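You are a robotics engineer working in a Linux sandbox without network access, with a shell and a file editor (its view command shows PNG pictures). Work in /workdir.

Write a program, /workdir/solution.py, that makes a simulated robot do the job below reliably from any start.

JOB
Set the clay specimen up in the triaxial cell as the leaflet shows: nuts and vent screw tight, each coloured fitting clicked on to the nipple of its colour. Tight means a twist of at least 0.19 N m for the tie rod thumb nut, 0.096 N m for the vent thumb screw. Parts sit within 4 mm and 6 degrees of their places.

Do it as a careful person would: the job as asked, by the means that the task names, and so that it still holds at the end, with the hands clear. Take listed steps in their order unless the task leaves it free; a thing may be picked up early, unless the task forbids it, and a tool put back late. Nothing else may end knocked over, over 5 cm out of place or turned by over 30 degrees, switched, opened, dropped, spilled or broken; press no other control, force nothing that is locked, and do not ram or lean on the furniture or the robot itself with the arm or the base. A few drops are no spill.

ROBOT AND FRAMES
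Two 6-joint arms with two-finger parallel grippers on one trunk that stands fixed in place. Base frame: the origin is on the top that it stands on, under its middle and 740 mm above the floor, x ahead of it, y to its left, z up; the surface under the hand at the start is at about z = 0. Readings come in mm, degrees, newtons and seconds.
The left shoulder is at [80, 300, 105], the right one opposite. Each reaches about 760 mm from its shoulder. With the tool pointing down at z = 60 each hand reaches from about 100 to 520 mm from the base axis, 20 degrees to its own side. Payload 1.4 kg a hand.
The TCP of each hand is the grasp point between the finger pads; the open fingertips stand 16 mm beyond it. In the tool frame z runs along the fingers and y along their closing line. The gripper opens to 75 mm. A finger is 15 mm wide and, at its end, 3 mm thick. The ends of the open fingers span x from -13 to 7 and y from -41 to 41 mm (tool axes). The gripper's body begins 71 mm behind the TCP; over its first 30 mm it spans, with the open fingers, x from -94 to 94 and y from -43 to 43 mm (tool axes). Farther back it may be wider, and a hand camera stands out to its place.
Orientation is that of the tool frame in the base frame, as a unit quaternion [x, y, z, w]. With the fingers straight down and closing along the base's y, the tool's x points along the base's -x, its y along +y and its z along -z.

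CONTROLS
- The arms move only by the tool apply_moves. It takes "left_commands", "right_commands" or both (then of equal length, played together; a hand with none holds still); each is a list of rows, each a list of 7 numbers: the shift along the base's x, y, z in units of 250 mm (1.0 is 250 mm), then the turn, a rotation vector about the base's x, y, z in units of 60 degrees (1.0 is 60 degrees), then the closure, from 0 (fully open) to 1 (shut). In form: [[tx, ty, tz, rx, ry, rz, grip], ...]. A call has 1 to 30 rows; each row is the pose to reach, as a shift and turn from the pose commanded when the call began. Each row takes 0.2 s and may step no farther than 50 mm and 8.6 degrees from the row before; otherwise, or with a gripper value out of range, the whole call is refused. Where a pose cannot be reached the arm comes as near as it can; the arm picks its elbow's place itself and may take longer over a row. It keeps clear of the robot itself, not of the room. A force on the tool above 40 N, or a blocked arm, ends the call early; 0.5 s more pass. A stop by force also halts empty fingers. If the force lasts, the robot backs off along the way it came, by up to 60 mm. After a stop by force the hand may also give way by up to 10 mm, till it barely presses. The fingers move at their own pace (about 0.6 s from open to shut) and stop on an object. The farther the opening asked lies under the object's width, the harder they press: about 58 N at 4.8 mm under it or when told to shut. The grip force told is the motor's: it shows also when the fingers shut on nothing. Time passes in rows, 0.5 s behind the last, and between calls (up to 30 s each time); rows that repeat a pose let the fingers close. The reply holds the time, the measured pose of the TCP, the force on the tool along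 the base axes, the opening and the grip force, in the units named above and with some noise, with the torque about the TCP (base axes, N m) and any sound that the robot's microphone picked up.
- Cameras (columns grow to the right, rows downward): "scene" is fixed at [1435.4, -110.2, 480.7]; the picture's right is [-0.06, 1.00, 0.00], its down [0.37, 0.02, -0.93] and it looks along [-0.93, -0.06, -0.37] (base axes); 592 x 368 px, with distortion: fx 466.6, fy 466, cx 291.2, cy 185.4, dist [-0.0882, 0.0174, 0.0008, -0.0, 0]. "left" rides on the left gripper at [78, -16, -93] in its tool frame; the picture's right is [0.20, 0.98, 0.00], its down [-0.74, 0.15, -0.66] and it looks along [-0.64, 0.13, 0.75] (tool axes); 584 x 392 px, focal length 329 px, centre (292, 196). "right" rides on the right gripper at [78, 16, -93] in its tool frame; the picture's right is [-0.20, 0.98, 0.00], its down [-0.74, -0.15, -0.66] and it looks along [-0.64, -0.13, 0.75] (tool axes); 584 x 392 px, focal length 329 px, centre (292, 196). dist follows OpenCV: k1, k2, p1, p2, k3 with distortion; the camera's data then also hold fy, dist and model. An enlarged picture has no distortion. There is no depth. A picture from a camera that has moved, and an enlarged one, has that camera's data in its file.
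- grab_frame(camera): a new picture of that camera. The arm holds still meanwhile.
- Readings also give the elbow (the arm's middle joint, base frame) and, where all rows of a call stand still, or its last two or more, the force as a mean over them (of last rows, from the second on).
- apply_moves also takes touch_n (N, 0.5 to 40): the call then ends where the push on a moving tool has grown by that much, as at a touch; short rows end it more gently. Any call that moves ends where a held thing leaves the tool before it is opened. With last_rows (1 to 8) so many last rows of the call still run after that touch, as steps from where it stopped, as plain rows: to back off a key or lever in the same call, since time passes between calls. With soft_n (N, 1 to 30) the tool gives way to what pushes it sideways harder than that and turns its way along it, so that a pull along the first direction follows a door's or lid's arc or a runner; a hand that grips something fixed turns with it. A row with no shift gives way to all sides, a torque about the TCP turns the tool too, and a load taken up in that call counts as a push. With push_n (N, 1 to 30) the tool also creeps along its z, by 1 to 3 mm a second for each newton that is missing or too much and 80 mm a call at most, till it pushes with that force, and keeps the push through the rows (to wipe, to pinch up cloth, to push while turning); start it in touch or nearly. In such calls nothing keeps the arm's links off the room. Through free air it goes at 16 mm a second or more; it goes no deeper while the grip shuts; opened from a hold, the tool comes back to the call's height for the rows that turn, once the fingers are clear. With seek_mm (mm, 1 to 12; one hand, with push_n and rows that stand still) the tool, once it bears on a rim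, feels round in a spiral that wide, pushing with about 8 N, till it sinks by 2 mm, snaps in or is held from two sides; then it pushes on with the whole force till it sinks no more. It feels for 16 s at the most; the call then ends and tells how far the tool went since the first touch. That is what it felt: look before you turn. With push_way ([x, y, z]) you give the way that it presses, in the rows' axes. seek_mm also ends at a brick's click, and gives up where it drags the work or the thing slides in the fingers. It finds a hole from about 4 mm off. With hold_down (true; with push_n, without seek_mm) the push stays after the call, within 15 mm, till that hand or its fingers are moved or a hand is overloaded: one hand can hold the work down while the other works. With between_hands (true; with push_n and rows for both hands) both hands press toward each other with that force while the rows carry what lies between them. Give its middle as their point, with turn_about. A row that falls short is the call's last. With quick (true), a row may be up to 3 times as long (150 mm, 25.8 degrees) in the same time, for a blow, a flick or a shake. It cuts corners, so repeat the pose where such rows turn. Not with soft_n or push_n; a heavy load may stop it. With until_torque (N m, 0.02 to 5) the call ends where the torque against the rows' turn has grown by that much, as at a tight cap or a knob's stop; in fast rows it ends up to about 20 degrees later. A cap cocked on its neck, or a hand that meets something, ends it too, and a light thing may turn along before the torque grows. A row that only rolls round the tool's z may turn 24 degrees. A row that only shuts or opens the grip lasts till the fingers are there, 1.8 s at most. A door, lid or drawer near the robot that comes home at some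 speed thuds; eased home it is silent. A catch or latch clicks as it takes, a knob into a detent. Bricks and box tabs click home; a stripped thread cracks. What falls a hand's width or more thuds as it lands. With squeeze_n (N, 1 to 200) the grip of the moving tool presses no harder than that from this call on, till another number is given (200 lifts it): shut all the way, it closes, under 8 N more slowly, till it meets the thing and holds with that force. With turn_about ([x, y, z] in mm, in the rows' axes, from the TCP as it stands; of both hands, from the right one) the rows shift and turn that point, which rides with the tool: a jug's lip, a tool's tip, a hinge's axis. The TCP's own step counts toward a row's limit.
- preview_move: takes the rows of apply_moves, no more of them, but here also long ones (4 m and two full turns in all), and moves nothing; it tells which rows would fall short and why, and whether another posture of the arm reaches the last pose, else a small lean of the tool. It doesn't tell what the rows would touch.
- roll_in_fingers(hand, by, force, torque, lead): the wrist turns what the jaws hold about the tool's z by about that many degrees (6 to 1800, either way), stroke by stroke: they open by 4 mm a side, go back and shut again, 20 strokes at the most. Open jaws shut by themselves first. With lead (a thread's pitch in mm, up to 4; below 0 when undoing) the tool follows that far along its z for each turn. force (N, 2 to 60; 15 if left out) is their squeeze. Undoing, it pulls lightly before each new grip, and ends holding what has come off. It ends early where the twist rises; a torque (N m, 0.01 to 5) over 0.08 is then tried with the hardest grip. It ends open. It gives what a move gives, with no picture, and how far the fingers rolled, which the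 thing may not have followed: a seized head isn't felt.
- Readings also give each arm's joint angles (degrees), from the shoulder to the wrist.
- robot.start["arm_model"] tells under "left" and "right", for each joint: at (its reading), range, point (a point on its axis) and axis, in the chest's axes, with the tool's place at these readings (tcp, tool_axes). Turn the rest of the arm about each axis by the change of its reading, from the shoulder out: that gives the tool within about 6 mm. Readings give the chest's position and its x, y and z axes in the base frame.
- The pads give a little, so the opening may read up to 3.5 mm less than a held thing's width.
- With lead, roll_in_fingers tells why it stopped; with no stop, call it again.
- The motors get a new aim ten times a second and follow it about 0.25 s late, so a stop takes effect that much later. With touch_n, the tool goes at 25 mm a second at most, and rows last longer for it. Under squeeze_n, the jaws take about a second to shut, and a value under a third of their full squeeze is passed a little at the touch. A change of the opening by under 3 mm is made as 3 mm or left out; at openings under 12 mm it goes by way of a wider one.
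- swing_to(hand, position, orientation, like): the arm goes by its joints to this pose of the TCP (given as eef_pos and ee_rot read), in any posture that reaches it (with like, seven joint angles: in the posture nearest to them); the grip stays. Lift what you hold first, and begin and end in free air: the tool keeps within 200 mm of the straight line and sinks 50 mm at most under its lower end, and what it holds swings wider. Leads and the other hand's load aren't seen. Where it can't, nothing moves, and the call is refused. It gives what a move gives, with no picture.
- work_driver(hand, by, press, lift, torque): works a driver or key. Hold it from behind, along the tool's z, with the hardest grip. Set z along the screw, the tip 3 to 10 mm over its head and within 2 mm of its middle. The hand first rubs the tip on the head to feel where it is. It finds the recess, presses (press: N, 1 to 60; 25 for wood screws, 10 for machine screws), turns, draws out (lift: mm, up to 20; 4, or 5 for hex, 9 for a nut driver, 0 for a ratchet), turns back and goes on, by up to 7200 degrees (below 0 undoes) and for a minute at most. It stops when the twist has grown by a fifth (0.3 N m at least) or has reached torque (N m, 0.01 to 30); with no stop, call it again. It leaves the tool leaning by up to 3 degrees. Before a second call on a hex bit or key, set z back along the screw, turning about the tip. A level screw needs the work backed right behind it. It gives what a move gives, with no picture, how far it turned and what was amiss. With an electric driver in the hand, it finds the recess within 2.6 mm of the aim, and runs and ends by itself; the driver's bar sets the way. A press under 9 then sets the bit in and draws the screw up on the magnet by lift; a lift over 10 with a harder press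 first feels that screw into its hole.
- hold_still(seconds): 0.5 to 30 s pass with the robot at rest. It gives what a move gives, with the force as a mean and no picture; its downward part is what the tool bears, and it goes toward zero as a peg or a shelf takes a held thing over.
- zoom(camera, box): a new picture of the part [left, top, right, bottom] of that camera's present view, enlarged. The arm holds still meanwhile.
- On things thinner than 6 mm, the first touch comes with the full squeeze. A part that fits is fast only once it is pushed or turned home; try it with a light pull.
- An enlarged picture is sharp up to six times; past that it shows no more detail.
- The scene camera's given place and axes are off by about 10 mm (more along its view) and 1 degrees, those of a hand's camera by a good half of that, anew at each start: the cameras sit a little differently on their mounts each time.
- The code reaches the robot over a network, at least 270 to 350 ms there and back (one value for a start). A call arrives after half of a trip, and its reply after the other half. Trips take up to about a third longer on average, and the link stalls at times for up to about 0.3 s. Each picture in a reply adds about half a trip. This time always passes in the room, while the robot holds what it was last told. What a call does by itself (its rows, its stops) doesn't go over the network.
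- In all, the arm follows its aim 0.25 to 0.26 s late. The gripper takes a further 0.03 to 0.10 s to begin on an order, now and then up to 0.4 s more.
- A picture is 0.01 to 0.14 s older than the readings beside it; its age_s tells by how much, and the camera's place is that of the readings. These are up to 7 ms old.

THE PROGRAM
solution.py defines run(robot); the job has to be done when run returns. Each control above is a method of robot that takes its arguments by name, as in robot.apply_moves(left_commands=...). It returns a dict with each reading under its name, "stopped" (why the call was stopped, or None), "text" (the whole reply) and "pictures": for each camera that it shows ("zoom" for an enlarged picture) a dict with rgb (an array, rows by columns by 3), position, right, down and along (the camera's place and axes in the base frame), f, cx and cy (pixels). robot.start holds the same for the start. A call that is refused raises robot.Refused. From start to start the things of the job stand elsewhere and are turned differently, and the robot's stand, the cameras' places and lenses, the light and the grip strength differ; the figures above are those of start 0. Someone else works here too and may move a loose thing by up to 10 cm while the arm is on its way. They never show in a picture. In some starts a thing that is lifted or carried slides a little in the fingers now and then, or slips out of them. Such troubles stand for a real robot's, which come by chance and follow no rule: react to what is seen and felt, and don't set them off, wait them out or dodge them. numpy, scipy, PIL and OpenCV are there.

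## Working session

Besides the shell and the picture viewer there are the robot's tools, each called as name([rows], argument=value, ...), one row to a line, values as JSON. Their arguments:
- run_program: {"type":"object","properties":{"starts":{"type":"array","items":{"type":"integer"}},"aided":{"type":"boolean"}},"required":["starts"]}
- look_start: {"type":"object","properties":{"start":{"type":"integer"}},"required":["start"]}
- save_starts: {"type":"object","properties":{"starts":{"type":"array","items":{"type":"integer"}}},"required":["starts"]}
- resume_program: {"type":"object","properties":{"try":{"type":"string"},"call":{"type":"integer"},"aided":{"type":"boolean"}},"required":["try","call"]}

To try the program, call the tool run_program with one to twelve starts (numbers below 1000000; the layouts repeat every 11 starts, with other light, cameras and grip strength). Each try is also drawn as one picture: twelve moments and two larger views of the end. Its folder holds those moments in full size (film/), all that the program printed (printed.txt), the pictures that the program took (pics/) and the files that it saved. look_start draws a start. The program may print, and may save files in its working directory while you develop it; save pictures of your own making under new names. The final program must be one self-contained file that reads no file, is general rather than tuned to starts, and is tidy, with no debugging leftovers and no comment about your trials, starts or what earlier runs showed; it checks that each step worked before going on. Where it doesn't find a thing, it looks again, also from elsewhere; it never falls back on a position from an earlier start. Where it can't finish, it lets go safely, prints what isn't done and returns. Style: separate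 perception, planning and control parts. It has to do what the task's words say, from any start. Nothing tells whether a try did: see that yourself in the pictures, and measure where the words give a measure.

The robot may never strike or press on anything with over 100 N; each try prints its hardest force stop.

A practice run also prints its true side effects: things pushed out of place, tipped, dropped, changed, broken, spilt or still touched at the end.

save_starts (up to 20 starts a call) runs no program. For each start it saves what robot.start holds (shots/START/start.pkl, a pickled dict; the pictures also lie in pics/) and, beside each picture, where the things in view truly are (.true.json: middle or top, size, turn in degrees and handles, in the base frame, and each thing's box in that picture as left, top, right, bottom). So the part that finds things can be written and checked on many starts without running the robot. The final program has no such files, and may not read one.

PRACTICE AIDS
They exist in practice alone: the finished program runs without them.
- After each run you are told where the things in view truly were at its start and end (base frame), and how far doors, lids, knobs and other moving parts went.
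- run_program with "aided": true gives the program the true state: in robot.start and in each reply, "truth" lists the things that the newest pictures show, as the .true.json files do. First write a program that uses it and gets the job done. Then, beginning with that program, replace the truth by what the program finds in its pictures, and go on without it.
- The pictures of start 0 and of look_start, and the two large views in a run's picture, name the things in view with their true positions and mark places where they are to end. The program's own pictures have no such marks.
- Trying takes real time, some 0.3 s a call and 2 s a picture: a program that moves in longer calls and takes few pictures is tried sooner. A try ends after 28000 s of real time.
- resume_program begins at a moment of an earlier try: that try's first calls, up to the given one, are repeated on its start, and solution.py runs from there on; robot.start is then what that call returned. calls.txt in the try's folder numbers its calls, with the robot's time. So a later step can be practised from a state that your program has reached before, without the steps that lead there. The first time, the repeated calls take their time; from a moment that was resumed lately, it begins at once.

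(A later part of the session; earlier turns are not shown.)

```bash
cd /workdir; cat src/g_tasks.py
```

```text
# =====================================================================================
# Planning: grips, places and viewpoints (azimuths and tilts in degrees)
# =====================================================================================
CORNER = np.array([6.2, 0.0, 15.4])  # of the pads, in the tool's frame: the lowest point of a tilted hand
PAD_MIDDLE = np.array([0.0, 0.0, 10.0])
AZIMUTHS = np.arange(-180, 180, 6.0)
STROKE = 114.0  # the widest turn of a screw in one grip
GATE = 210.0    # the hand's way in between two rods, in the base's frame


def tool_at(point, azimuth, tilt):
    """The tool's pose with the pads' corner at a point."""
    return Pose(aim(azimuth, tilt), point) @ Pose(None, -CORNER)


def ahead(tool):
    """The level direction in which the fingers point."""
    return unit(np.cross(tool.rot[:, 1], UP))


def raised(tool, back, up):
    return tool.shifted(UP * up - back * ahead(tool))


def best_spots(spots, merit, count):
    """The spots of the most merit that lie well apart."""
    for _ in range(count):
        spot = spots[merit.argmax()]
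        merit = np.where(np.linalg.norm(spots - spot, axis=1) < 50, -np.inf, merit)
        yield spot


class Grip(NamedTuple):
    """One way of gripping a body. `side` says where on a rim, or which way the hand rolls about a lying part."""
    body: Body
    azimuth: float
    tilt: float
    side: int = 0

    @property
    def askew(self):
        """The angle by which a lying part is turned as the fingers shut on it."""
        lies = self.body.tipped and self.body.pose.lean < 150 * DEG
        return wrap(self.azimuth - bearing(self.body.pose.axis) / DEG, 180) * lies

    @property
    def opening(self):
        return min(HOLDS[self.body.name].opening + 0.55 * abs(self.askew), FULL_OPENING)

    @property
    def point(self):
        hold = HOLDS[self.body.name]
        if self.body.tipped:
            waist = self.body.pose(hold.waist * UP)
            return waist + max(self.body.footprint[2] + 10 - waist[2], 0) * UP
        low = hold.low if self.body.at_home else max(hold.low, 0.2)  # only on its holder is there room under a part
        return self.body.pose(hold.at) + low * UP + self.side * hold.off * heading((self.azimuth + 90) * DEG)

    @property
    def squared(self):
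        """The body's pose between the shut fingers."""
        return self.body.pose.turned(self.askew * DEG * UP, self.point)

    @property
    def held(self):
        return self.tool().inverse() @ self.squared

    def tool(self, share=0.0):
        """The tool's pose at the grip, or this share of the way out to where it looks from.

        A glass rim is looked at from higher up, as it is taken for a line of the room when it is seen edge on.
        """
        shape = self.body.shape
        if self.body.tipped:
            roll = self.side * (self.point[2] - self.body.footprint[2] - 6.5) / (self.opening / 2 + 3)
            rot = rot_of(roll * heading(self.azimuth * DEG)) @ aim(self.azimuth, self.tilt)
            return Pose(rot, self.point + 45 * share * UP) @ Pose(None, -PAD_MIDDLE)
        clear = max(32 if shape.opaque else 58, shape.bounds[1][2] - HOLDS[self.body.name].low + 16)
        return raised(tool_at(self.point, self.azimuth, self.tilt), 15 * share, clear * share)


class Seat(Frame):
    """Where a part's foot is to go.

    `way` lists points (back, up) of its way in. A `keyed` part has to be turned as the seat is.
    `gate` is the direction from the seat's x axis in which the hand has to come in between the rods.
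    """

    def __init__(self, local, parent=None, way=((0, 0), (0, 30)), keyed=False, gate=None):
        super().__init__(local, parent)
        self.way, self.keyed, self.gate = way, keyed, gate

    def azimuths(self, held):
        if self.keyed:
            return [(self.pose.yaw + bearing(held.inverse().rot[:, 1])) / DEG - 90]
        return AZIMUTHS if self.gate is None else [self.pose.yaw / DEG + self.gate]

    def tool(self, held, azimuth, back=0.0, up=0.0):
        """The tool's pose that has the part upright on its way to the seat."""
        choices, hand = self.azimuths(held), held.inverse()
        azimuth = choices[0] if len(choices) == 1 else azimuth
        return raised(upright(self.pose.pos, (azimuth + 90) * DEG - bearing(hand.rot[:, 1])) @ hand, back, up)

    def landing(self, pose):
        """Where a part comes to rest that is let go in this pose."""
        return upright((*pose.pos[:2], self.pose.pos[2]), pose.yaw)


class Bed(Seat):
    """Where a part is to be laid on its side."""

    def __init__(self, local):
        super().__init__(local, keyed=True)

    def tool(self, held, azimuth, back=0.0, up=0.0):
        hand = held.inverse()
        poses = [self.pose @ upright((0, 0, 0), side * DEG - bearing(hand.rot[:, 1])) @ hand for side in (90, -90)]
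        return min(poses, key=lambda pose: pose.axis[2]).shifted(up * UP)

    def landing(self, pose):
        return self.pose


class BadHold(Trouble):
    """The load has to be put down and gripped anew."""


class Planner:
    """Chooses how the arms go about a step. It moves nothing."""

    def __init__(self, bodies, arms):
        self.bodies, self.arms = bodies, arms
        self.table, self.parked = None, []

    def named(self, name):
        return next(body for body in self.bodies if body.name == name)

    def other(self, arm):
        return next(other for other in self.arms if other is not arm)

    def mark_table(self):
        """The table reaches at least as far as the arms and the things that stand on it."""
        points = np.vstack([*(body.pose(body.shape.skin) for body in self.bodies if not body.strayed),
                            *(arm_root(arm.side) * (1, 1, 0) for arm in self.arms)])
        self.table = ConvexHull(points[points[:, 2] < 10, :2]).equations

    def inland(self, points):
        return -(points[..., :2] @ self.table[:, :2].T + self.table[:, 2]).max(axis=-1)

    def clearance(self, points, without):
        return np.min([body.shape.distance(body.pose.inverse()(points)) for body in self.bodies if body not in without],
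                      axis=0)

    def space(self, arm, opening, without=(), by_hand=()):
        """The room for the hand alone, as if the other arm had swung away."""
        things = [body for body in self.bodies if body not in without]
        return Space(arm.model, [*things, SHOULDERS[self.other(arm).side]], opening, by_hand=by_hand)

    def surroundings(self, arm, more=(), by_load=()):
        """The room for the arm as it is, with its load."""
        things = [body for body in self.bodies if arm.load not in body.chain()]
        return Space(arm.model, [*things, *more], arm.opening, arm.load and (arm.load.shape, arm.held), (), by_load)

    def route(self, arm, goal, margin, berth):
        """A way to a posture, or None. There the other arm must not be the nearest thing within `berth`."""
        space = self.surroundings(arm, [self.other(arm).palm, *self.other(arm).links])
        if space.gap(goal, berth) < self.surroundings(arm).gap(goal, berth):
            return None
        return space.route(arm.posture, goal, margin) or space.route(arm.posture, goal, margin / 2)

    def seat_space(self, arm, body, seat):
        without = [body] + (seat.parent.family(self.bodies) if seat.gate is not None else [])
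        return self.space(arm, HOLDS[body.name].width + 10, without, [None, seat.parent])

    @staticmethod
    def way_in(space, seat, held):
        """The ease and the azimuth of the best way to a seat. At its free end the load may lean a little."""
        def poses(azimuth):
            yield from (seat.tool(held, azimuth, *point) for point in seat.way[:-1])
            yield space.model.leaned(seat.tool(held, azimuth, *seat.way[-1]), held.pos, 2, 6)

        return max((space.ease(poses(azimuth)), azimuth) for azimuth in seat.azimuths(held))

    def access(self, arm, body, seat):
        """The ease with which the arm brings a part to its seat, wherever the part may be now."""
        standing, space = Body(body.name, body.shape, Pose()), self.seat_space(arm, body, seat)
        return max(self.way_in(space, seat, Grip(standing, 0, tilt).held)[0] for tilt in HOLDS[body.name].tilts)

    def azimuth(self, arm, seat):
        ease, azimuth = self.way_in(self.seat_space(arm, arm.load, seat), seat, arm.held)
        if ease < 0 and len(seat.azimuths(arm.held)) > 1:
            raise BadHold(f'the {arm.load.name} cannot go to its seat as it is held')
        return azimuth

    @staticmethod
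    def possible_grips(body, anyhow):
        """Lists of grips that hold a body alike.

        A part on its side is gripped with the camera on top, so that it is held as if it had stood.
        `anyhow` allows grips that serve only to put a part down elsewhere.
        """
        hold, along, lean = HOLDS[body.name], bearing(body.pose.axis) / DEG, body.pose.lean / DEG
        if not body.tipped:
            return [[Grip(body, azimuth, tilt, side) for azimuth in AZIMUTHS]
                    for tilt in hold.tilts + (25, 10) * anyhow for side in ((1, -1) if hold.off else (0,))]
        if not anyhow:
            return [[Grip(body, along, tilt - lean)] for tilt in (42, 46, 50, 52, 54, 56, 58)]
        if lean > 150:
            return [[Grip(body, azimuth, tilt) for azimuth in AZIMUTHS[::3]] for tilt in (44, 47, 50, -32, -35)]
        return [[Grip(body, along + turn + askew, tilt, side) for turn, askew in grid((0, 180), (-skew, skew)) for side in sides]
                for skew, sides in ((0, (0,)), (17, (-1, 0, 1)), (34, (-1, 0, 1))) for tilt in (0, 15, -15, 30, -30, 42)]

    def grips(self, arm, body, anyhow=False):
        """Lists of like grips that the arm can take on a body, with their ease, which is less if the view is barred."""
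        hold = HOLDS[body.name]

        def rate(grip):
            ease = space.ease(map(grip.tool, (0, 1))) * (1 - abs(grip.askew) / 80)
            eye, lift = arm.camera.local.pos, hold.lift * UP
            if ease > 0:
                gap = space.sight_gap(grip.tool()(eye) + lift, grip.point + lift, 10)
                ease *= max(space.sight_gap(grip.tool(1)(eye), grip.point, gap) / 10, 0.15)
            return ease, grip

        for grips in self.possible_grips(body, anyhow):
            space = self.space(arm, grips[0].opening, by_hand=[None, body, body.parent])
            yield sorted((pair for pair in map(rate, grips) if pair[0] > 0), key=lambda pair: -pair[0])

    def grip(self, arm, body, seats, anyhow=False):
        """The ease, the grip and the seat with which a body is best brought to one of the seats."""
        best, spaces = (0.0, None, None), [self.seat_space(arm, body, seat) for seat in seats]
        for rated in self.grips(arm, body, anyhow):
            for rank, (seat, space) in enumerate(zip(seats, spaces)):
                for taking, grip in rated if seat.keyed else rated[:1]:
                    if taking * 0.9 ** rank > best[0]:
                        giving = self.way_in(space, seat, grip.held)[0]
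                        ease = min(taking, giving) * (0.9 + 0.1 * max(taking, giving)) * 0.9 ** rank
                        best = max(best, (ease, grip, seat), key=lambda choice: choice[0])
            if best[0] > 0.72:
                break
        return best

    def parking(self, arm, body, count=6):
        if body.name == 'pad':
            return [Seat(Pose(None, (x, 56, PLATE_TOP)), self.named('base')) for x in (58, -58)]
        return self.free_spots(arm, body, count)

    def off_lanes(self, arm, body, spots):
        """How far a body that stood on each spot would be from the arm's ways to the other things."""
        radius, _, height = body.shape.bounds[1]
        root, base, rest = arm_root(arm.side) * (1, 1, 0), self.named('base').pose, self.named('rest').pose
        pulled = rest.shifted(130 * unit(root - rest.pos))
        goals = [base.pos, base(70 * heading(30 * DEG))]
        if body.name != 'head':
            goals += [*pulled([(90, 0, 0), (-90, 0, 0)]), *rest([(70, 0, 0), (0, 0, 0)]),
                      *(other.pose.pos for other in map(self.named, ('head', 'specimen', 'chamber'))
                        if other is not body and (other.name != 'chamber' or other in self.parked))]
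        lanes = np.vstack([np.linspace(goal, goal + unit(root - goal) * min(150 + 3 * height, norm(root - goal)), 25)
                           for goal in np.multiply(goals, (1, 1, 0))])
        gateway = base(np.outer(np.linspace(0, -260, 20), heading(GATE * DEG)))
        return np.linalg.norm(spots[:, None] - np.vstack([lanes, gateway]), axis=2).min(axis=1) - radius

    def free_spots(self, arm, body, count):
        """Free places on the table, the one that is least in the arm's way first."""
        spots, radius = grid(np.arange(150, 750, 15), np.arange(-500, 400, 15), 0), body.shape.bounds[1][0]
        reach = np.linalg.norm(spots - arm_root(arm.side) * (1, 1, 0), axis=1)
        merit = (np.minimum(self.clearance(spots + 4 * UP, [body]) - radius, 50) * 2
                 + np.minimum(self.off_lanes(arm, body, spots), 80) * 2
                 - np.abs(reach - 490) / 4 - np.linalg.norm(spots - body.pose.pos, axis=1) / 30)
        merit[self.inland(spots) < radius - 10] = -np.inf
        return [Seat(upright(spot)) for spot in best_spots(spots, merit, count)]

    def clear_spots(self, arm, body, choose):
        """Free places for a body, if it is what keeps `choose` from finding a grip, in which it does not."""
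        def frees(pose):
            body.place(pose)
            return choose()[0] > 0.05

        start, spots = body.pose, self.free_spots(arm, body, 8)
        spots = [spot for spot in spots if frees(spot.pose)] if frees(start.shifted(2000 * UP)) else []
        body.place(start)
        return spots

    def stopovers(self, arm, body, seat):
        """Places on the table in which a keyed body is turned well for its seat, the best first."""
        start, rated = body.pose, []
        for spot in self.parking(arm, body, 3):
            for yaw in np.arange(-90, 61, 15):
                body.place(upright(spot.pose.pos, seat.pose.yaw + yaw * DEG))
                rated.append((self.grip(arm, body, [seat])[0], Seat(body.pose, keyed=True)))
        body.place(start)
        return [stop for ease, stop in sorted(rated, key=lambda pair: -pair[0]) if ease > 0.3]

    def handy_places(self, arm, body):
        """Free places on the table from which the arm picks a strayed part up well, the best first.

        Those where it can only be gripped from above, to be turned, come last. One that stands on its
        head is laid down a little short of level, as the hand cannot tilt farther there.
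        """
        if not body.tipped:
            return self.free_spots(arm, body, 6)
        start, rated, root = body.pose, [], arm_root(arm.side) * (1, 1, 0)
        spots = grid(np.arange(150, 560, 15), np.arange(-450, 451, 15), 0)
        merit = (np.minimum(self.clearance(spots + 4 * UP, [body]), 85) + np.minimum(self.inland(spots), 25) * 1.5
                 - np.maximum(np.abs(np.linalg.norm(spots - root, axis=1) - 350) - 60, 0)
                 - np.maximum(SIDE_SIGN[arm.side] * spots[:, 1], 0))
        for spot in best_spots(spots, merit, 10):
            for turn in range(-170, 180, 20):
                place = upright(spot, bearing(spot - root) + turn * DEG)
                body.place(place @ resting(body.shape, LEANS[body.name][0]))
                bed = Bed(place @ resting(body.shape, 100) if start.lean > 150 * DEG else body.pose)
                from_above = next(self.grips(arm, body, True)) if turn % 40 == 10 else []
                rated.append((self.reach(arm, body) + 0.05 * sum(ease for ease, _ in from_above[:1]), bed))
        body.place(start)
        return [bed for ease, bed in sorted(rated, key=lambda pair: -pair[0])[:60] if ease > 0.02]

    def reach(self, arm, body):
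        """The ease of the best grip on a body."""
        return max((rated[0][0] for rated in self.grips(arm, body) if rated), default=0.0)

    def hook(self, arm, rest):
        """The tool's poses that put the held ram behind the rest and swing its near end in, and where that ends."""
        start, pad = rest.pose, self.named('pad')
        swung = [start.turned(turn * DEG * UP, start((-75, 0, 0))) for turn in range(0, 43, 3)]
        for count in range(3, len(swung) - 1):
            rest.place(swung[count])
            if self.reach(arm, pad) > 0.45:
                break
        rest.place(start)

        def tool(point, azimuth, lean):
            foot = point + np.sin(lean * DEG) * (6 * UP + 6 * heading(azimuth * DEG)) - UP
            return Seat(upright(foot)).tool(arm.held, azimuth).turned(lean * DEG * heading((azimuth - 90) * DEG), foot)

        space, behind = self.surroundings(arm, by_load=[None, rest]), start((86, -45, 0))
        ways = grid(bearing(behind - arm_root(arm.side)) / DEG + np.arange(-12, 28, 3), np.arange(0, 37, 3))
        ease, *way = max((space.ease([tool(behind, *way)]) * (1 - way[1] / 100), *way) for way in ways)
        if ease < 0:
            raise Trouble('the disc rest is too far off')
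        return [tool(behind, *way)] + [tool(pose((86, -36, 0)), *way) for pose in swung[:count + 2]], swung[count]

    def slide(self, arm, rest, goals, worth=lambda: 1.0):
        """The grip and the goal for sliding the rest to one of the goals, the earlier the better.

        `worth` rates a goal while the rest stands there.
        """
        start, family, post = rest.pose, rest.family(self.bodies), Pose(None, HOLDS['rest'].at)
        grips = sorted((pair for rated in self.grips(arm, rest) for pair in rated), key=lambda pair: -pair[0])
        space, best = self.space(arm, HOLDS['rest'].width, family, [None]), (0.0, None, None)
        for rank, goal in enumerate(goals):
            keen = 1 - 0.5 * rank / len(goals)
            if not grips or best[0] > 0.75 * grips[0][0] * keen:
                break
            path = [between(start @ post, goal @ post, share) @ post.inverse() for share in (1, 0.5, 0.25, 0.75)]
            if self.clearance(np.vstack([pose(rest.shape.skin) for pose in path]), family).min() < 12:
                continue
            rest.place(goal)
            keen *= worth()
            rest.place(start)
            for taking, grip in grips:
                if taking * keen > best[0] * 1.05:
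                    ease = min(taking, space.ease(pose @ grip.held.inverse() for pose in path)) * keen
                    best = max(best, (ease, grip, goal), key=lambda choice: choice[0])
        return best

    def slide_in(self, arm, rest):
        """A slide of the rest that brings all that it carries into easy reach."""
        root, loads = arm_root(arm.side) * (1, 1, 0), rest.family(self.bodies)[1:]
        way = unit(rest.pose.pos - root)
        reach = max(far for far in range(450, 760, 5)
                    if arm.model.room(arm.model.solve(tool_at(root + far * way + 17 * UP, bearing(way) / DEG, 49))) > 8)
        post, ends = rest.pose(HOLDS['rest'].at), np.array([(90, 0, 0), (-90, 0, 0)])
        goals = [rest.pose.turned(UP * turn * DEG, post).shifted((x, y, 0))
                 for x, y, turn in grid(np.arange(-210, 1, 15), np.arange(-120, 121, 20), np.arange(-48, 49, 12))]
        goals = [goal for goal in goals if self.inland(goal(ends)).min() > 10
                 and max(norm((goal(load.local.pos) - root)[:2]) for load in loads) < reach]
        goals.sort(key=lambda goal: np.linalg.norm(goal(ends) - rest.pose(ends), axis=1).sum())

        def worth():
            space = self.space(arm, HOLDS['disc'].opening, by_hand=[None, rest, *loads])
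            return min(max(space.ease(map(Grip(load, bearing(way) / DEG + turn, tilt).tool, (0, 1)))
                           for turn, tilt in grid(np.arange(-45, 46, 15), (43, 46, 49))) for load in loads)

        return self.slide(arm, rest, goals, worth)

    def slide_back(self, arm, rest, home):
        """A slide of the rest to where it stood, or as near to that as the arm gets."""
        inward, post = unit((arm_root(arm.side) - home.pos) * (1, 1, 0)), home(HOLDS['rest'].at)
        goals = [home.turned(UP * turn * DEG, post).shifted(short * inward)
                 for short, turn in grid(np.arange(0, 46, 5), (0, 8, -8, 16))]
        goals = sorted((goal for goal in goals if apart(goal, home)[0] < 40), key=lambda goal: np.dot(apart(goal, home), (1, 1)))
        return self.slide(arm, rest, goals)

    def arc(self, arm, body):
        """The tilt and the two azimuths between which the hand has room to turn a screw."""
        hold, best = HOLDS[body.name], (0.0, None)
        space, corner = self.space(arm, hold.width + 12, [body]), body.pose.pos + hold.low * UP
        for tilt in range(46, 25, -4):
            eases = [space.ease(tool_at(corner - drop * UP, azimuth, tilt) for drop in (7, -2, -30)) for azimuth in AZIMUTHS]
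            for steps in range(5, int(STROKE / 6) + 1):
                least = np.min([np.roll(eases, -k) for k in range(steps + 1)], axis=0)
                merit, first = steps * min(least.max(), 0.25), AZIMUTHS[least.argmax()]
                best = max(best, (merit + 0.1 * least.max(), (tilt, first, first + 6 * steps)), key=lambda choice: choice[0])
        return best[1]

    def free_turn(self, arm, pose, axis):
        """Angles through which the hand can turn its load clockwise from a pose."""
        space, turns = self.space(arm, arm.opening, [arm.load]), [0.0]
        while turns[-1] > -90 and space.ease(
                raised(pose.turned((turns[-1] - 6) * DEG * UP, axis), 0, up) for up in (0, 32)) > 0.1:
            turns.append(turns[-1] - 6)
        return turns

    def viewpoints(self, arm, point, turns, distances, rolls=(0,)):
        """Postures, well clear of everything, from which the hand camera looks at a point."""
        space, mount = self.space(arm, FULL_OPENING), arm.camera.local
        for turn, distance, tilt, roll in grid(turns, distances, (0, 12, 24, 36, -14), rolls):
            rot = aim(bearing(point - arm_root(arm.side)) / DEG + turn, tilt) @ rot_z(roll * DEG)
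            pose = Pose(rot, point - rot @ mount(distance * unit([0, -0.25, 1])))
            posture = arm.model.solve(pose)
            if arm.model.room(posture) > 12 and space.gap(posture, 45) > 40 and SIDE_SIGN[arm.side] * pose.pos[1] < 150:
                yield posture

    def tour(self, arm, last):
        """The arms, points, turns and reaches for a search that begins where a thing was last."""
        yield from ((arm, last, turn, reach) for turn, reach in ((0, 130), (50, 170), (-50, 170)))
        for looker in (arm, self.other(arm)):
            for far, way in ((380, 25), (380, 60), (380, -10), (560, 15)):
                yield looker, arm_root(looker.side) + far * heading(SIDE_SIGN[looker.side] * way * DEG), 0, 400

    def calibration(self, arm, count=6):
        """The viewpoints of the base that tell the most about the arm's errors."""
        postures = list(self.viewpoints(arm, self.named('base').pose((0, -20, 50)), range(-50, 51, 25), (260, 340), (-35, 0, 35)))
        slopes = [arm.model.predict(posture, arm.model.factors(posture))[1] for posture in postures]
        covariance, chosen = arm.model.covariance, []
        while slopes and len(chosen) < count:
            doubts = [rows @ covariance @ rows.T + ArmModel.SCATTER for rows in slopes]
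            best = int(np.argmax(np.linalg.det(doubts)))
            rows = slopes.pop(best)
            covariance = covariance - covariance @ rows.T @ np.linalg.solve(doubts[best], rows @ covariance)
            chosen.append(postures.pop(best))
        return chosen

    def side_view(self, arm, point):
        """A posture from which the hand camera sees a point of the cell across the other arm's way of looking."""
        space, mount, best = self.space(arm, FULL_OPENING), arm.camera.local, (-np.inf, None)
        screens = self.space(arm, FULL_OPENING, [*self.named('base').family(self.bodies), self.other(arm).load])
        for side, height, turn, tilt in grid(np.arange(75, 131, 10), (150, 190, 230), (0, 15, 30), np.arange(8, 57, 6)):
            eye, rot = point * (1, 1, 0) + 340 * heading(side * DEG) + height * UP, aim(side + 180 + turn, tilt)
            tool = Pose(rot, eye - rot @ mount.pos)
            across, down, along = (tool @ mount).inverse()(point)
            if -0.45 < down / along < -0.12:
                posture = arm.model.solve(tool)
                merit = (min(arm.model.room(posture), 12) / 6 - abs(side - 95) / 30 - abs(across / along) + height / 200
                         + screens.sight_gap(eye, point, 30) / 30)
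                if merit > best[0] and arm.model.room(posture) > 4 and space.gap(posture, 40) > 30:
                    best = (merit, posture)
        return best[1]

    def aside(self, arm):
        """A posture in which the arm is out of the way."""
        space, sign = self.space(arm, FULL_OPENING), -SIDE_SIGN[arm.side]
        postures = [arm.model.solve(Pose(aim(sign * turn, 35), arm_root(arm.side) + 290 * heading(sign * turn * DEG) + 190 * UP))
                    for turn in (45, 30, 15, 0)]
        return max(postures, key=lambda posture: space.gap(posture, 70))
```

run_program(starts=[391,392,393,394,395,396,397,398,399,400,401])

```text
start 391: the program ran to its end; ended at 1170 s after 752 calls; force stops 0; side effects: none; picture: runs/076_start391/film.png
truly, at the start (base frame, mm): triaxial cell base middle [417.0, -126.0, 99.0], turned 128.0 degrees; porous disc middle [762.0, -222.0, 20.0], turned 134.0 degrees; porous disc middle [713.0, -172.0, 20.0], turned 134.0 degrees; triaxial specimen middle [569.0, -25.0, 38.0], turned 160.0 degrees; loading pad middle [664.0, -122.0, 24.0], turned 134.0 degrees; cell chamber middle [468.0, -302.0, 71.0], turned 130.0 degrees; cell head middle [667.0, -357.0, 18.0], turned 128.0 degrees; loading ram middle [87.0, 52.0, 53.0], turned 143.0 degrees; tie rod thumb nut middle [233.0, -58.0, 16.0], turned 143.0 degrees; tie rod thumb nut middle [185.0, -22.0, 16.0], turned 143.0 degrees; tie rod thumb nut middle [137.0, 14.0, 16.0], turned 143.0 degrees; vent thumb screw middle [129.0, 108.0, 35.0], turned 143.0 degrees; cell line coupler middle [273.0, 183.0, 17.0], turned 134.0 degrees; back line coupler middle [400.0, 112.0, 17.0], turned 136.0 degrees; pore pressure sensor middle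 [362.0, 130.0, 25.0], turned 123.0 degrees; leaflet middle [386.0, -530.0, 133.0], turned 137.0 degrees
truly, at the end (base frame, mm): triaxial cell base middle [417.0, -126.0, 99.0], turned 128.0 degrees; porous disc middle [396.0, -143.0, 126.0], turned 105.0 degrees; porous disc middle [396.0, -144.0, 42.0], turned 99.0 degrees; triaxial specimen middle [396.0, -143.0, 84.0], turned -102.0 degrees; loading pad middle [395.0, -144.0, 138.0], turned 63.0 degrees; cell chamber middle [396.0, -143.0, 93.0], turned 134.0 degrees; cell head middle [395.0, -143.0, 182.0], turned 128.0 degrees; loading ram middle [87.0, 52.0, 53.0], turned 143.0 degrees; tie rod thumb nut middle [233.0, -58.0, 16.0], turned 143.0 degrees; tie rod thumb nut middle [185.0, -22.0, 16.0], turned 143.0 degrees; tie rod thumb nut middle [137.0, 14.0, 16.0], turned 143.0 degrees; vent thumb screw middle [129.0, 108.0, 35.0], turned 143.0 degrees; cell line coupler middle [508.0, -121.0, 44.0], turned 80.0 degrees; back line coupler middle [476.0, -80.0, 44.0], turned -13.0 degrees; pore pressure sensor middle [444.0, -39.0, 52.0], turned 93.0 degrees; leaflet middle [386.0, -530.0, 133.0], turned 137.0 degrees

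start 392: the program ran to its end; ended at 1370 s after 889 calls; force stops 0; side effects: none; picture: runs/076_start392/film.png
truly, at the start (base frame, mm): triaxial cell base middle [396.0, -94.0, 99.0], turned 130.0 degrees; porous disc middle [800.0, -287.0, 20.0], turned 144.0 degrees; porous disc middle [743.0, -246.0, 20.0], turned 144.0 degrees; triaxial specimen middle [616.0, -8.0, 38.0], turned 105.0 degrees; loading pad middle [687.0, -205.0, 24.0], turned 144.0 degrees; cell chamber middle [530.0, -196.0, 71.0], turned 130.0 degrees; cell head middle [659.0, -379.0, 18.0], turned 158.0 degrees; tie rod washer middle [303.0, 90.0, 19.0], turned 143.0 degrees; loading ram middle [116.0, 144.0, 53.0], turned 143.0 degrees; tie rod thumb nut middle [261.0, 35.0, 16.0], turned 143.0 degrees; tie rod thumb nut middle [213.0, 71.0, 16.0], turned 143.0 degrees; tie rod thumb nut middle [165.0, 107.0, 16.0], turned 143.0 degrees; vent thumb screw middle [158.0, 200.0, 35.0], turned 143.0 degrees; cell line coupler middle [378.0, 212.0, 17.0], turned 168.0 degrees; back line coupler middle [458.0, 135.0, 17.0], turned 129.0 degrees; pore pressure sensor middle [414.0, 156.0, 25.0], turned 102.0 degrees
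truly, at the end (base frame, mm): triaxial cell base middle [396.0, -94.0, 99.0], turned 130.0 degrees; porous disc middle [376.0, -112.0, 126.0], turned 127.0 degrees; triaxial specimen middle [376.0, -112.0, 84.0], turned -121.0 degrees; loading pad middle [376.0, -112.0, 138.0], turned 80.0 degrees; cell chamber middle [374.0, -112.0, 93.0], turned 108.0 degrees; cell head middle [375.0, -112.0, 182.0], turned 130.0 degrees; tie rod washer middle [303.0, 90.0, 19.0], turned 143.0 degrees; loading ram middle [116.0, 144.0, 53.0], turned 143.0 degrees; tie rod thumb nut middle [261.0, 35.0, 16.0], turned 143.0 degrees; tie rod thumb nut middle [213.0, 71.0, 16.0], turned 143.0 degrees; tie rod thumb nut middle [165.0, 107.0, 16.0], turned 143.0 degrees; vent thumb screw middle [158.0, 200.0, 35.0], turned 143.0 degrees; cell line coupler middle [487.0, -87.0, 44.0], turned 146.0 degrees; back line coupler middle [454.0, -47.0, 44.0], turned 94.0 degrees; pore pressure sensor middle [421.0, -7.0, 52.0], turned 91.0 degrees; leaflet middle [440.0, -541.0, 133.0], turned 137.0 degrees

start 393: the program ran to its end; ended at 1158 s after 750 calls; force stops 0; side effects: none; picture: runs/076_start393/film.png
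truly, at the start (base frame, mm): triaxial cell base middle [474.0, -62.0, 99.0], turned 146.0 degrees; porous disc middle [753.0, -283.0, 20.0], turned 108.0 degrees; porous disc middle [732.0, -216.0, 20.0], turned 108.0 degrees; triaxial specimen middle [621.0, -118.0, 38.0], turned 127.0 degrees; loading pad middle [710.0, -150.0, 24.0], turned 108.0 degrees; cell chamber middle [551.0, -231.0, 71.0], turned 127.0 degrees; cell head middle [614.0, -384.0, 18.0], turned 127.0 degrees; tie rod washer middle [277.0, 39.0, 19.0], turned 121.0 degrees; loading ram middle [124.0, 159.0, 53.0], turned 121.0 degrees; tie rod thumb nut middle [217.0, 3.0, 16.0], turned 121.0 degrees; tie rod thumb nut middle [186.0, 54.0, 16.0], turned 121.0 degrees; tie rod thumb nut middle [155.0, 106.0, 16.0], turned 121.0 degrees; vent thumb screw middle [184.0, 195.0, 35.0], turned 121.0 degrees; cell line coupler middle [431.0, 169.0, 17.0], turned 155.0 degrees; back line coupler middle [408.0, 122.0, 17.0], turned 147.0 degrees; pore pressure sensor middle [345.0, 168.0, 25.0], turned 110.0 degrees
truly, at the end (base frame, mm): triaxial cell base middle [474.0, -62.0, 99.0], turned 146.0 degrees; porous disc middle [458.0, -86.0, 126.0], turned 93.0 degrees; porous disc middle [458.0, -85.0, 42.0], turned 86.0 degrees; triaxial specimen middle [459.0, -86.0, 84.0], turned 112.0 degrees; loading pad middle [459.0, -86.0, 138.0], turned 126.0 degrees; cell chamber middle [457.0, -86.0, 93.0], turned 125.0 degrees; cell head middle [458.0, -85.0, 182.0], turned 147.0 degrees; tie rod washer middle [277.0, 39.0, 19.0], turned 121.0 degrees; loading ram middle [124.0, 159.0, 53.0], turned 121.0 degrees; tie rod thumb nut middle [217.0, 3.0, 16.0], turned 121.0 degrees; tie rod thumb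 nut middle [186.0, 54.0, 16.0], turned 121.0 degrees; tie rod thumb nut middle [155.0, 106.0, 16.0], turned 121.0 degrees; vent thumb screw middle [184.0, 195.0, 35.0], turned 121.0 degrees; cell line coupler middle [558.0, -29.0, 44.0], turned 108.0 degrees; back line coupler middle [515.0, 0.0, 44.0], turned 154.0 degrees; pore pressure sensor middle [472.0, 29.0, 52.0], turned 43.0 degrees

start 394: the program ran to its end; ended at 93 s after 38 calls; force stops 0; side effects: none; picture: runs/076_start394/film.png
truly, at the start (base frame, mm): triaxial cell base middle [413.0, -98.0, 99.0], turned 143.0 degrees; porous disc middle [802.0, -278.0, 20.0], turned 129.0 degrees; porous disc middle [758.0, -223.0, 20.0], turned 129.0 degrees; triaxial specimen middle [641.0, -69.0, 38.0], turned 147.0 degrees; loading pad middle [714.0, -169.0, 24.0], turned 129.0 degrees; cell chamber middle [509.0, -277.0, 71.0], turned 97.0 degrees; cell head middle [656.0, -381.0, 18.0], turned 139.0 degrees; loading ram middle [142.0, 152.0, 53.0], turned 116.0 degrees; tie rod thumb nut middle [224.0, -11.0, 16.0], turned 116.0 degrees; tie rod thumb nut middle [197.0, 43.0, 16.0], turned 116.0 degrees; tie rod thumb nut middle [170.0, 97.0, 16.0], turned 116.0 degrees; vent thumb screw middle [205.0, 183.0, 35.0], turned 116.0 degrees; cell line coupler middle [342.0, 178.0, 17.0], turned 156.0 degrees; back line coupler middle [411.0, 121.0, 17.0], turned 103.0 degrees; pore pressure sensor middle [455.0, 162.0, 25.0], turned 102.0 degrees; leaflet middle [485.0, -531.0, 133.0], turned 137.0 degrees
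truly, at the end (base frame, mm): triaxial cell base middle [413.0, -98.0, 99.0], turned 143.0 degrees; porous disc middle [802.0, -278.0, 20.0], turned 129.0 degrees; porous disc middle [758.0, -223.0, 20.0], turned 129.0 degrees; triaxial specimen middle [641.0, -69.0, 38.0], turned 147.0 degrees; loading pad middle [714.0, -169.0, 24.0], turned 129.0 degrees; cell chamber middle [509.0, -277.0, 71.0], turned 97.0 degrees; cell head middle [656.0, -381.0, 18.0], turned 139.0 degrees; loading ram middle [142.0, 152.0, 53.0], turned 116.0 degrees; tie rod thumb nut middle [224.0, -11.0, 16.0], turned 116.0 degrees; tie rod thumb nut middle [197.0, 43.0, 16.0], turned 116.0 degrees; tie rod thumb nut middle [170.0, 97.0, 16.0], turned 116.0 degrees; vent thumb screw middle [205.0, 183.0, 35.0], turned 116.0 degrees; cell line coupler middle [342.0, 178.0, 17.0], turned 156.0 degrees; back line coupler middle [411.0, 121.0, 17.0], turned 103.0 degrees; pore pressure sensor middle [455.0, 162.0, 25.0], turned 102.0 degrees; leaflet middle [485.0, -531.0, 133.0], turned 137.0 degrees
Stopped: a pose was out of reach. Not done: finding the parts, calibrating the right arm, calibrating the left arm, finding the hidden parts, the red fitting, the blue fitting, the yellow fitting, setting the chamber aside, setting the specimen aside, setting the loading pad aside, the lower disc, the specimen, the upper disc, the loading pad, putting the disc rest back, the chamber, the head

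start 395: the program ran to its end; ended at 1412 s after 918 calls; force stops 0; side effects: none; picture: runs/076_start395/film.png
truly, at the start (base frame, mm): triaxial cell base middle [409.0, -94.0, 99.0], turned 145.0 degrees; porous disc middle [815.0, -264.0, 20.0], turned 128.0 degrees; porous disc middle [772.0, -209.0, 20.0], turned 128.0 degrees; triaxial specimen middle [648.0, -73.0, 38.0], turned 166.0 degrees; loading pad middle [729.0, -154.0, 24.0], turned 128.0 degrees; cell chamber middle [545.0, -268.0, 71.0], turned 119.0 degrees; cell head middle [668.0, -375.0, 18.0], turned 141.0 degrees; loading ram middle [123.0, 129.0, 53.0], turned 121.0 degrees; tie rod thumb nut middle [217.0, -26.0, 16.0], turned 121.0 degrees; tie rod thumb nut middle [186.0, 25.0, 16.0], turned 121.0 degrees; tie rod thumb nut middle [155.0, 76.0, 16.0], turned 121.0 degrees; vent thumb screw middle [183.0, 166.0, 35.0], turned 121.0 degrees; cell line coupler middle [400.0, 222.0, 17.0], turned 120.0 degrees; back line coupler middle [493.0, 89.0, 17.0], turned 119.0 degrees; pore pressure sensor middle [453.0, 174.0, 25.0], turned 161.0 degrees; leaflet middle [466.0, -519.0, 133.0], turned 124.0 degrees
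truly, at the end (base frame, mm): triaxial cell base middle [408.0, -94.0, 99.0], turned 145.0 degrees; porous disc middle [392.0, -116.0, 126.0], turned 163.0 degrees; porous disc middle [393.0, -117.0, 42.0], turned 163.0 degrees; triaxial specimen middle [391.0, -116.0, 84.0], turned 126.0 degrees; loading pad middle [392.0, -117.0, 138.0], turned 174.0 degrees; cell chamber middle [391.0, -117.0, 93.0], turned 142.0 degrees; cell head middle [391.0, -117.0, 182.0], turned 145.0 degrees; loading ram middle [122.0, 125.0, 53.0], turned 115.0 degrees; tie rod thumb nut middle [218.0, -29.0, 16.0], turned 122.0 degrees; tie rod thumb nut middle [186.0, 22.0, 16.0], turned 122.0 degrees; tie rod thumb nut middle [154.0, 73.0, 16.0], turned 122.0 degrees; vent thumb screw middle [181.0, 163.0, 35.0], turned 122.0 degrees; cell line coupler middle [494.0, -64.0, 44.0], turned 41.0 degrees; back line coupler middle [451.0, -34.0, 44.0], turned 72.0 degrees; pore pressure sensor middle [409.0, -3.0, 52.0], turned 105.0 degrees; leaflet middle [466.0, -519.0, 133.0], turned 124.0 degrees

start 396: the program ran to its end; ended at 1758 s after 1081 calls; force stops 0; side effects: none; picture: runs/076_start396/film.png
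truly, at the start (base frame, mm): triaxial cell base middle [466.0, -96.0, 99.0], turned 136.0 degrees; porous disc middle [789.0, -250.0, 20.0], turned 145.0 degrees; porous disc middle [732.0, -209.0, 20.0], turned 145.0 degrees; triaxial specimen middle [587.0, -209.0, 38.0], turned 117.0 degrees; loading pad middle [675.0, -169.0, 24.0], turned 145.0 degrees; cell chamber middle [508.0, -280.0, 71.0], turned 135.0 degrees; cell head middle [676.0, -386.0, 18.0], turned 129.0 degrees; loading ram middle [81.0, 65.0, 53.0], turned 146.0 degrees; tie rod thumb nut middle [232.0, -38.0, 16.0], turned 146.0 degrees; tie rod thumb nut middle [182.0, -4.0, 16.0], turned 146.0 degrees; tie rod thumb nut middle [133.0, 30.0, 16.0], turned 146.0 degrees; vent thumb screw middle [121.0, 123.0, 35.0], turned 146.0 degrees; cell line coupler middle [354.0, 198.0, 17.0], turned 131.0 degrees; back line coupler middle [445.0, 121.0, 17.0], turned 154.0 degrees; pore pressure sensor middle [304.0, 159.0, 25.0], turned 124.0 degrees; leaflet middle [481.0, -502.0, 133.0], turned 136.0 degrees
truly, at the end (base frame, mm): triaxial cell base middle [466.0, -96.0, 99.0], turned 136.0 degrees; porous disc middle [789.0, -250.0, 20.0], turned 145.0 degrees; porous disc middle [732.0, -209.0, 20.0], turned 145.0 degrees; triaxial specimen middle [611.0, -227.0, 38.0], turned 81.0 degrees; loading pad middle [675.0, -169.0, 24.0], turned 145.0 degrees; cell chamber middle [546.0, -204.0, 45.0], turned 137.0 degrees; cell head middle [676.0, -386.0, 18.0], turned 129.0 degrees; loading ram middle [81.0, 65.0, 53.0], turned 146.0 degrees; tie rod thumb nut middle [232.0, -38.0, 16.0], turned 146.0 degrees; tie rod thumb nut middle [182.0, -4.0, 16.0], turned 146.0 degrees; tie rod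 thumb nut middle [133.0, 30.0, 16.0], turned 146.0 degrees; vent thumb screw middle [121.0, 123.0, 35.0], turned 146.0 degrees; cell line coupler middle [555.0, -78.0, 44.0], turned 136.0 degrees; back line coupler middle [518.0, -42.0, 44.0], turned 160.0 degrees; pore pressure sensor middle [480.0, -7.0, 52.0], turned 118.0 degrees; leaflet middle [479.0, -503.0, 133.0], turned 137.0 degrees
Stopped: the chamber is not to be seen anywhere. Not done: setting the chamber aside, setting the specimen aside, setting the loading pad aside, the lower disc, the specimen, the upper disc, the loading pad, putting the disc rest back, the chamber, the head

start 397: the program ran to its end; ended at 668 s after 432 calls; force stops 0; side effects: none; picture: runs/076_start397/film.png
truly, at the start (base frame, mm): triaxial cell base middle [415.0, -95.0, 99.0], turned 145.0 degrees; porous disc middle [787.0, -209.0, 20.0], turned 143.0 degrees; porous disc middle [731.0, -167.0, 20.0], turned 143.0 degrees; triaxial specimen middle [572.0, -151.0, 38.0], turned 125.0 degrees; loading pad middle [674.0, -125.0, 24.0], turned 143.0 degrees; cell chamber middle [501.0, -281.0, 71.0], turned 145.0 degrees; cell head middle [666.0, -387.0, 18.0], turned 167.0 degrees; loading ram middle [110.0, 66.0, 53.0], turned 153.0 degrees; tie rod thumb nut middle [272.0, -17.0, 16.0], turned 153.0 degrees; tie rod thumb nut middle [219.0, 10.0, 16.0], turned 153.0 degrees; tie rod thumb nut middle [165.0, 38.0, 16.0], turned 153.0 degrees; vent thumb screw middle [142.0, 128.0, 35.0], turned 153.0 degrees; cell line coupler middle [318.0, 226.0, 17.0], turned 124.0 degrees; back line coupler middle [432.0, 111.0, 17.0], turned 152.0 degrees; pore pressure sensor middle [330.0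, 132.0, 25.0], turned 168.0 degrees; leaflet middle [441.0, -508.0, 133.0], turned 126.0 degrees
truly, at the end (base frame, mm): triaxial cell base middle [415.0, -95.0, 99.0], turned 145.0 degrees; porous disc middle [787.0, -209.0, 20.0], turned 143.0 degrees; porous disc middle [731.0, -167.0, 20.0], turned 143.0 degrees; triaxial specimen middle [572.0, -151.0, 38.0], turned 125.0 degrees; loading pad middle [674.0, -125.0, 24.0], turned 143.0 degrees; cell chamber middle [501.0, -281.0, 71.0], turned 145.0 degrees; cell head middle [666.0, -387.0, 18.0], turned 167.0 degrees; tie rod washer middle [304.0, 45.0, 19.0], turned 153.0 degrees; tie rod washer middle [251.0, 73.0, 19.0], turned 153.0 degrees; loading ram middle [110.0, 66.0, 53.0], turned 153.0 degrees; tie rod thumb nut middle [272.0, -17.0, 16.0], turned 153.0 degrees; tie rod thumb nut middle [219.0, 10.0, 16.0], turned 153.0 degrees; tie rod thumb nut middle [165.0, 38.0, 16.0], turned 153.0 degrees; cell line coupler middle [500.0, -64.0, 44.0], turned 51.0 degrees; back line coupler middle [458.0, -34.0, 44.0], turned 74.0 degrees; pore pressure sensor middle [373.0, 5.0, 10.0], turned -38.0 degrees
Stopped: the yellow could not be gripped. Not done: the yellow fitting, setting the chamber aside, setting the specimen aside, setting the loading pad aside, the lower disc, the specimen, the upper disc, the loading pad, putting the disc rest back, the chamber, the head

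start 398: the program ran to its end; ended at 908 s after 539 calls; force stops 0; side effects: none; picture: runs/076_start398/film.png
truly, at the start (base frame, mm): triaxial cell base middle [426.0, -92.0, 99.0], turned 124.0 degrees; porous disc middle [779.0, -273.0, 20.0], turned 120.0 degrees; porous disc middle [744.0, -212.0, 20.0], turned 120.0 degrees; triaxial specimen middle [645.0, -62.0, 38.0], turned 151.0 degrees; loading pad middle [708.0, -152.0, 24.0], turned 120.0 degrees; cell chamber middle [547.0, -238.0, 71.0], turned 146.0 degrees; cell head middle [644.0, -351.0, 18.0], turned 137.0 degrees; tie rod washer middle [285.0, 41.0, 19.0], turned 122.0 degrees; tie rod washer middle [252.0, 92.0, 19.0], turned 122.0 degrees; loading ram middle [128.0, 158.0, 53.0], turned 122.0 degrees; tie rod thumb nut middle [225.0, 4.0, 16.0], turned 122.0 degrees; tie rod thumb nut middle [193.0, 54.0, 16.0], turned 122.0 degrees; tie rod thumb nut middle [161.0, 105.0, 16.0], turned 122.0 degrees; vent thumb screw middle [187.0, 195.0, 35.0], turned 122.0 degrees; cell line coupler middle [343.0, 177.0, 17.0], turned 109.0 degrees; back line coupler middle [444.0, 130.0, 17.0], turned 118.0 degrees
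truly, at the end (base frame, mm): triaxial cell base middle [363.0, -90.0, 99.0], turned 111.0 degrees; porous disc middle [711.0, -254.0, 20.0], turned 132.0 degrees; porous disc middle [300.0, -143.0, 26.0], turned 16.0 degrees; triaxial specimen middle [645.0, -62.0, 38.0], turned 151.0 degrees; loading pad middle [292.0, -60.0, 30.0], turned 168.0 degrees; cell chamber middle [388.0, 111.0, 71.0], turned -177.0 degrees; cell head middle [644.0, -351.0, 18.0], turned 137.0 degrees; tie rod washer middle [285.0, 41.0, 19.0], turned 122.0 degrees; tie rod washer middle [252.0, 92.0, 19.0], turned 122.0 degrees; loading ram middle [128.0, 158.0, 53.0], turned 122.0 degrees; tie rod thumb nut middle [225.0, 4.0, 16.0], turned 122.0 degrees; tie rod thumb nut middle [193.0, 54.0, 16.0], turned 122.0 degrees; tie rod thumb nut middle [161.0, 105.0, 16.0], turned 122.0 degrees; vent thumb screw middle [187.0, 195.0, 35.0], turned 122.0 degrees; cell line coupler middle [451.0, -112.0, 44.0], turned 85.0 degrees; back line coupler middle [433.0, -63.0, 44.0], turned 75.0 degrees
Stopped: the cell is not seen where it should be. Not done: the lower disc, the specimen, the upper disc, the loading pad, putting the disc rest back, the chamber, the head

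start 399: the program ran to its end; ended at 2340 s after 1540 calls; force stops 0; side effects: none; picture: runs/076_start399/film.png
truly, at the start (base frame, mm): triaxial cell base middle [413.0, -122.0, 99.0], turned 147.0 degrees; porous disc middle [773.0, -315.0, 20.0], turned 117.0 degrees; porous disc middle [741.0, -253.0, 20.0], turned 117.0 degrees; triaxial specimen middle [631.0, -25.0, 38.0], turned 157.0 degrees; loading pad middle [710.0, -190.0, 24.0], turned 117.0 degrees; cell chamber middle [556.0, -274.0, 71.0], turned 143.0 degrees; cell head middle [644.0, -413.0, 18.0], turned 136.0 degrees; tie rod washer middle [306.0, 62.0, 19.0], turned 145.0 degrees; loading ram middle [117.0, 111.0, 53.0], turned 145.0 degrees; tie rod thumb nut middle [265.0, 5.0, 16.0], turned 145.0 degrees; tie rod thumb nut middle [216.0, 40.0, 16.0], turned 145.0 degrees; tie rod thumb nut middle [167.0, 75.0, 16.0], turned 145.0 degrees; vent thumb screw middle [158.0, 168.0, 35.0], turned 145.0 degrees; cell line coupler middle [350.0, 212.0, 17.0], turned 169.0 degrees; back line coupler middle [455.0, 73.0, 17.0], turned 161.0 degrees; pore pressure sensor middle [423.0, 163.0, 25.0], turned 158.0 degrees
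truly, at the end (base frame, mm): triaxial cell base middle [413.0, -122.0, 99.0], turned 147.0 degrees; porous disc middle [399.0, -145.0, 126.0], turned 101.0 degrees; porous disc middle [398.0, -145.0, 42.0], turned 95.0 degrees; triaxial specimen middle [399.0, -145.0, 84.0], turned -37.0 degrees; loading pad middle [399.0, -145.0, 138.0], turned 125.0 degrees; cell chamber middle [386.0, 156.0, 45.0], turned -153.0 degrees; cell head middle [644.0, -413.0, 18.0], turned 136.0 degrees; tie rod washer middle [306.0, 62.0, 19.0], turned 145.0 degrees; loading ram middle [117.0, 111.0, 53.0], turned 145.0 degrees; tie rod thumb nut middle [216.0, 40.0, 16.0], turned 145.0 degrees; tie rod thumb nut middle [167.0, 75.0, 16.0], turned 145.0 degrees; vent thumb screw middle [158.0, 168.0, 35.0], turned 145.0 degrees; cell line coupler middle [498.0, -88.0, 44.0], turned 96.0 degrees; back line coupler middle [454.0, -60.0, 44.0], turned 173.0 degrees; pore pressure sensor middle [411.0, -31.0, 52.0], turned 97.0 degrees; leaflet middle [402.0, -530.0, 133.0], turned 142.0 degrees
Stopped: the chamber is not to be seen anywhere. Not done: the chamber, the head

start 400: the program ran to its end; ended at 1234 s after 816 calls; force stops 0; side effects: none; picture: runs/076_start400/film.png
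truly, at the start (base frame, mm): triaxial cell base middle [431.0, -95.0, 99.0], turned 152.0 degrees; porous disc middle [746.0, -243.0, 20.0], turned 140.0 degrees; porous disc middle [692.0, -198.0, 20.0], turned 140.0 degrees; triaxial specimen middle [602.0, -16.0, 38.0], turned 128.0 degrees; loading pad middle [639.0, -153.0, 24.0], turned 140.0 degrees; cell chamber middle [578.0, -234.0, 71.0], turned 144.0 degrees; cell head middle [640.0, -374.0, 18.0], turned 136.0 degrees; tie rod washer middle [296.0, 60.0, 19.0], turned 162.0 degrees; loading ram middle [101.0, 49.0, 53.0], turned 162.0 degrees; tie rod thumb nut middle [274.0, -7.0, 16.0], turned 162.0 degrees; tie rod thumb nut middle [217.0, 11.0, 16.0], turned 162.0 degrees; tie rod thumb nut middle [160.0, 30.0, 16.0], turned 162.0 degrees; vent thumb screw middle [123.0, 116.0, 35.0], turned 162.0 degrees; cell line coupler middle [336.0, 165.0, 17.0], turned 133.0 degrees; back line coupler middle [461.0, 92.0, 17.0], turned 145.0 degrees; pore pressure sensor middle [421.0, 190.0, 25.0], turned 106.0 degrees
truly, at the end (base frame, mm): triaxial cell base middle [431.0, -95.0, 99.0], turned 152.0 degrees; porous disc middle [419.0, -120.0, 126.0], turned 130.0 degrees; porous disc middle [418.0, -120.0, 42.0], turned 117.0 degrees; triaxial specimen middle [417.0, -119.0, 84.0], turned 173.0 degrees; loading pad middle [417.0, -120.0, 138.0], turned 129.0 degrees; cell chamber middle [418.0, -120.0, 93.0], turned 165.0 degrees; cell head middle [418.0, -120.0, 182.0], turned 152.0 degrees; tie rod washer middle [296.0, 60.0, 19.0], turned 162.0 degrees; loading ram middle [101.0, 49.0, 53.0], turned 162.0 degrees; tie rod thumb nut middle [274.0, -7.0, 16.0], turned 162.0 degrees; tie rod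 thumb nut middle [217.0, 11.0, 16.0], turned 162.0 degrees; tie rod thumb nut middle [160.0, 30.0, 16.0], turned 162.0 degrees; vent thumb screw middle [123.0, 116.0, 35.0], turned 162.0 degrees; cell line coupler middle [512.0, -55.0, 44.0], turned 121.0 degrees; back line coupler middle [466.0, -30.0, 44.0], turned 139.0 degrees; pore pressure sensor middle [420.0, -5.0, 52.0], turned 83.0 degrees

start 401: the program ran to its end; ended at 2274 s after 1466 calls; force stops 0; side effects: none; picture: runs/076_start401/film.png
truly, at the start (base frame, mm): triaxial cell base middle [421.0, -128.0, 99.0], turned 131.0 degrees; porous disc middle [762.0, -256.0, 20.0], turned 133.0 degrees; porous disc middle [714.0, -205.0, 20.0], turned 133.0 degrees; triaxial specimen middle [589.0, 15.0, 38.0], turned 127.0 degrees; loading pad middle [667.0, -154.0, 24.0], turned 133.0 degrees; cell chamber middle [569.0, -240.0, 71.0], turned 134.0 degrees; cell head middle [663.0, -366.0, 18.0], turned 135.0 degrees; tie rod washer middle [317.0, 29.0, 19.0], turned 144.0 degrees; loading ram middle [128.0, 81.0, 53.0], turned 144.0 degrees; tie rod thumb nut middle [275.0, -27.0, 16.0], turned 144.0 degrees; tie rod thumb nut middle [227.0, 8.0, 16.0], turned 144.0 degrees; tie rod thumb nut middle [178.0, 44.0, 16.0], turned 144.0 degrees; vent thumb screw middle [170.0, 137.0, 35.0], turned 144.0 degrees; cell line coupler middle [444.0, 171.0, 17.0], turned 120.0 degrees; back line coupler middle [428.0, 120.0, 17.0], turned 149.0 degrees; pore pressure sensor middle [389.0, 59.0, 25.0], turned 164.0 degrees
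truly, at the end (base frame, mm): triaxial cell base middle [421.0, -128.0, 99.0], turned 131.0 degrees; porous disc middle [401.0, -146.0, 126.0], turned 129.0 degrees; porous disc middle [400.0, -146.0, 42.0], turned 132.0 degrees; triaxial specimen middle [400.0, -146.0, 84.0], turned 95.0 degrees; loading pad middle [400.0, -146.0, 138.0], turned 102.0 degrees; cell chamber middle [454.0, 136.0, 45.0], turned -157.0 degrees; cell head middle [663.0, -366.0, 18.0], turned 135.0 degrees; tie rod washer middle [317.0, 29.0, 19.0], turned 144.0 degrees; loading ram middle [128.0, 81.0, 53.0], turned 144.0 degrees; tie rod thumb nut middle [275.0, -27.0, 16.0], turned 144.0 degrees; tie rod thumb nut middle [227.0, 8.0, 16.0], turned 144.0 degrees; tie rod thumb nut middle [178.0, 44.0, 16.0], turned 144.0 degrees; vent thumb screw middle [170.0, 137.0, 35.0], turned 144.0 degrees; cell line coupler middle [511.0, -119.0, 44.0], turned 37.0 degrees; back line coupler middle [477.0, -79.0, 44.0], turned 71.0 degrees; pore pressure sensor middle [443.0, -40.0, 52.0], turned 146.0 degrees
Stopped: the chamber is not to be seen anywhere. Not done: the chamber, the head
```

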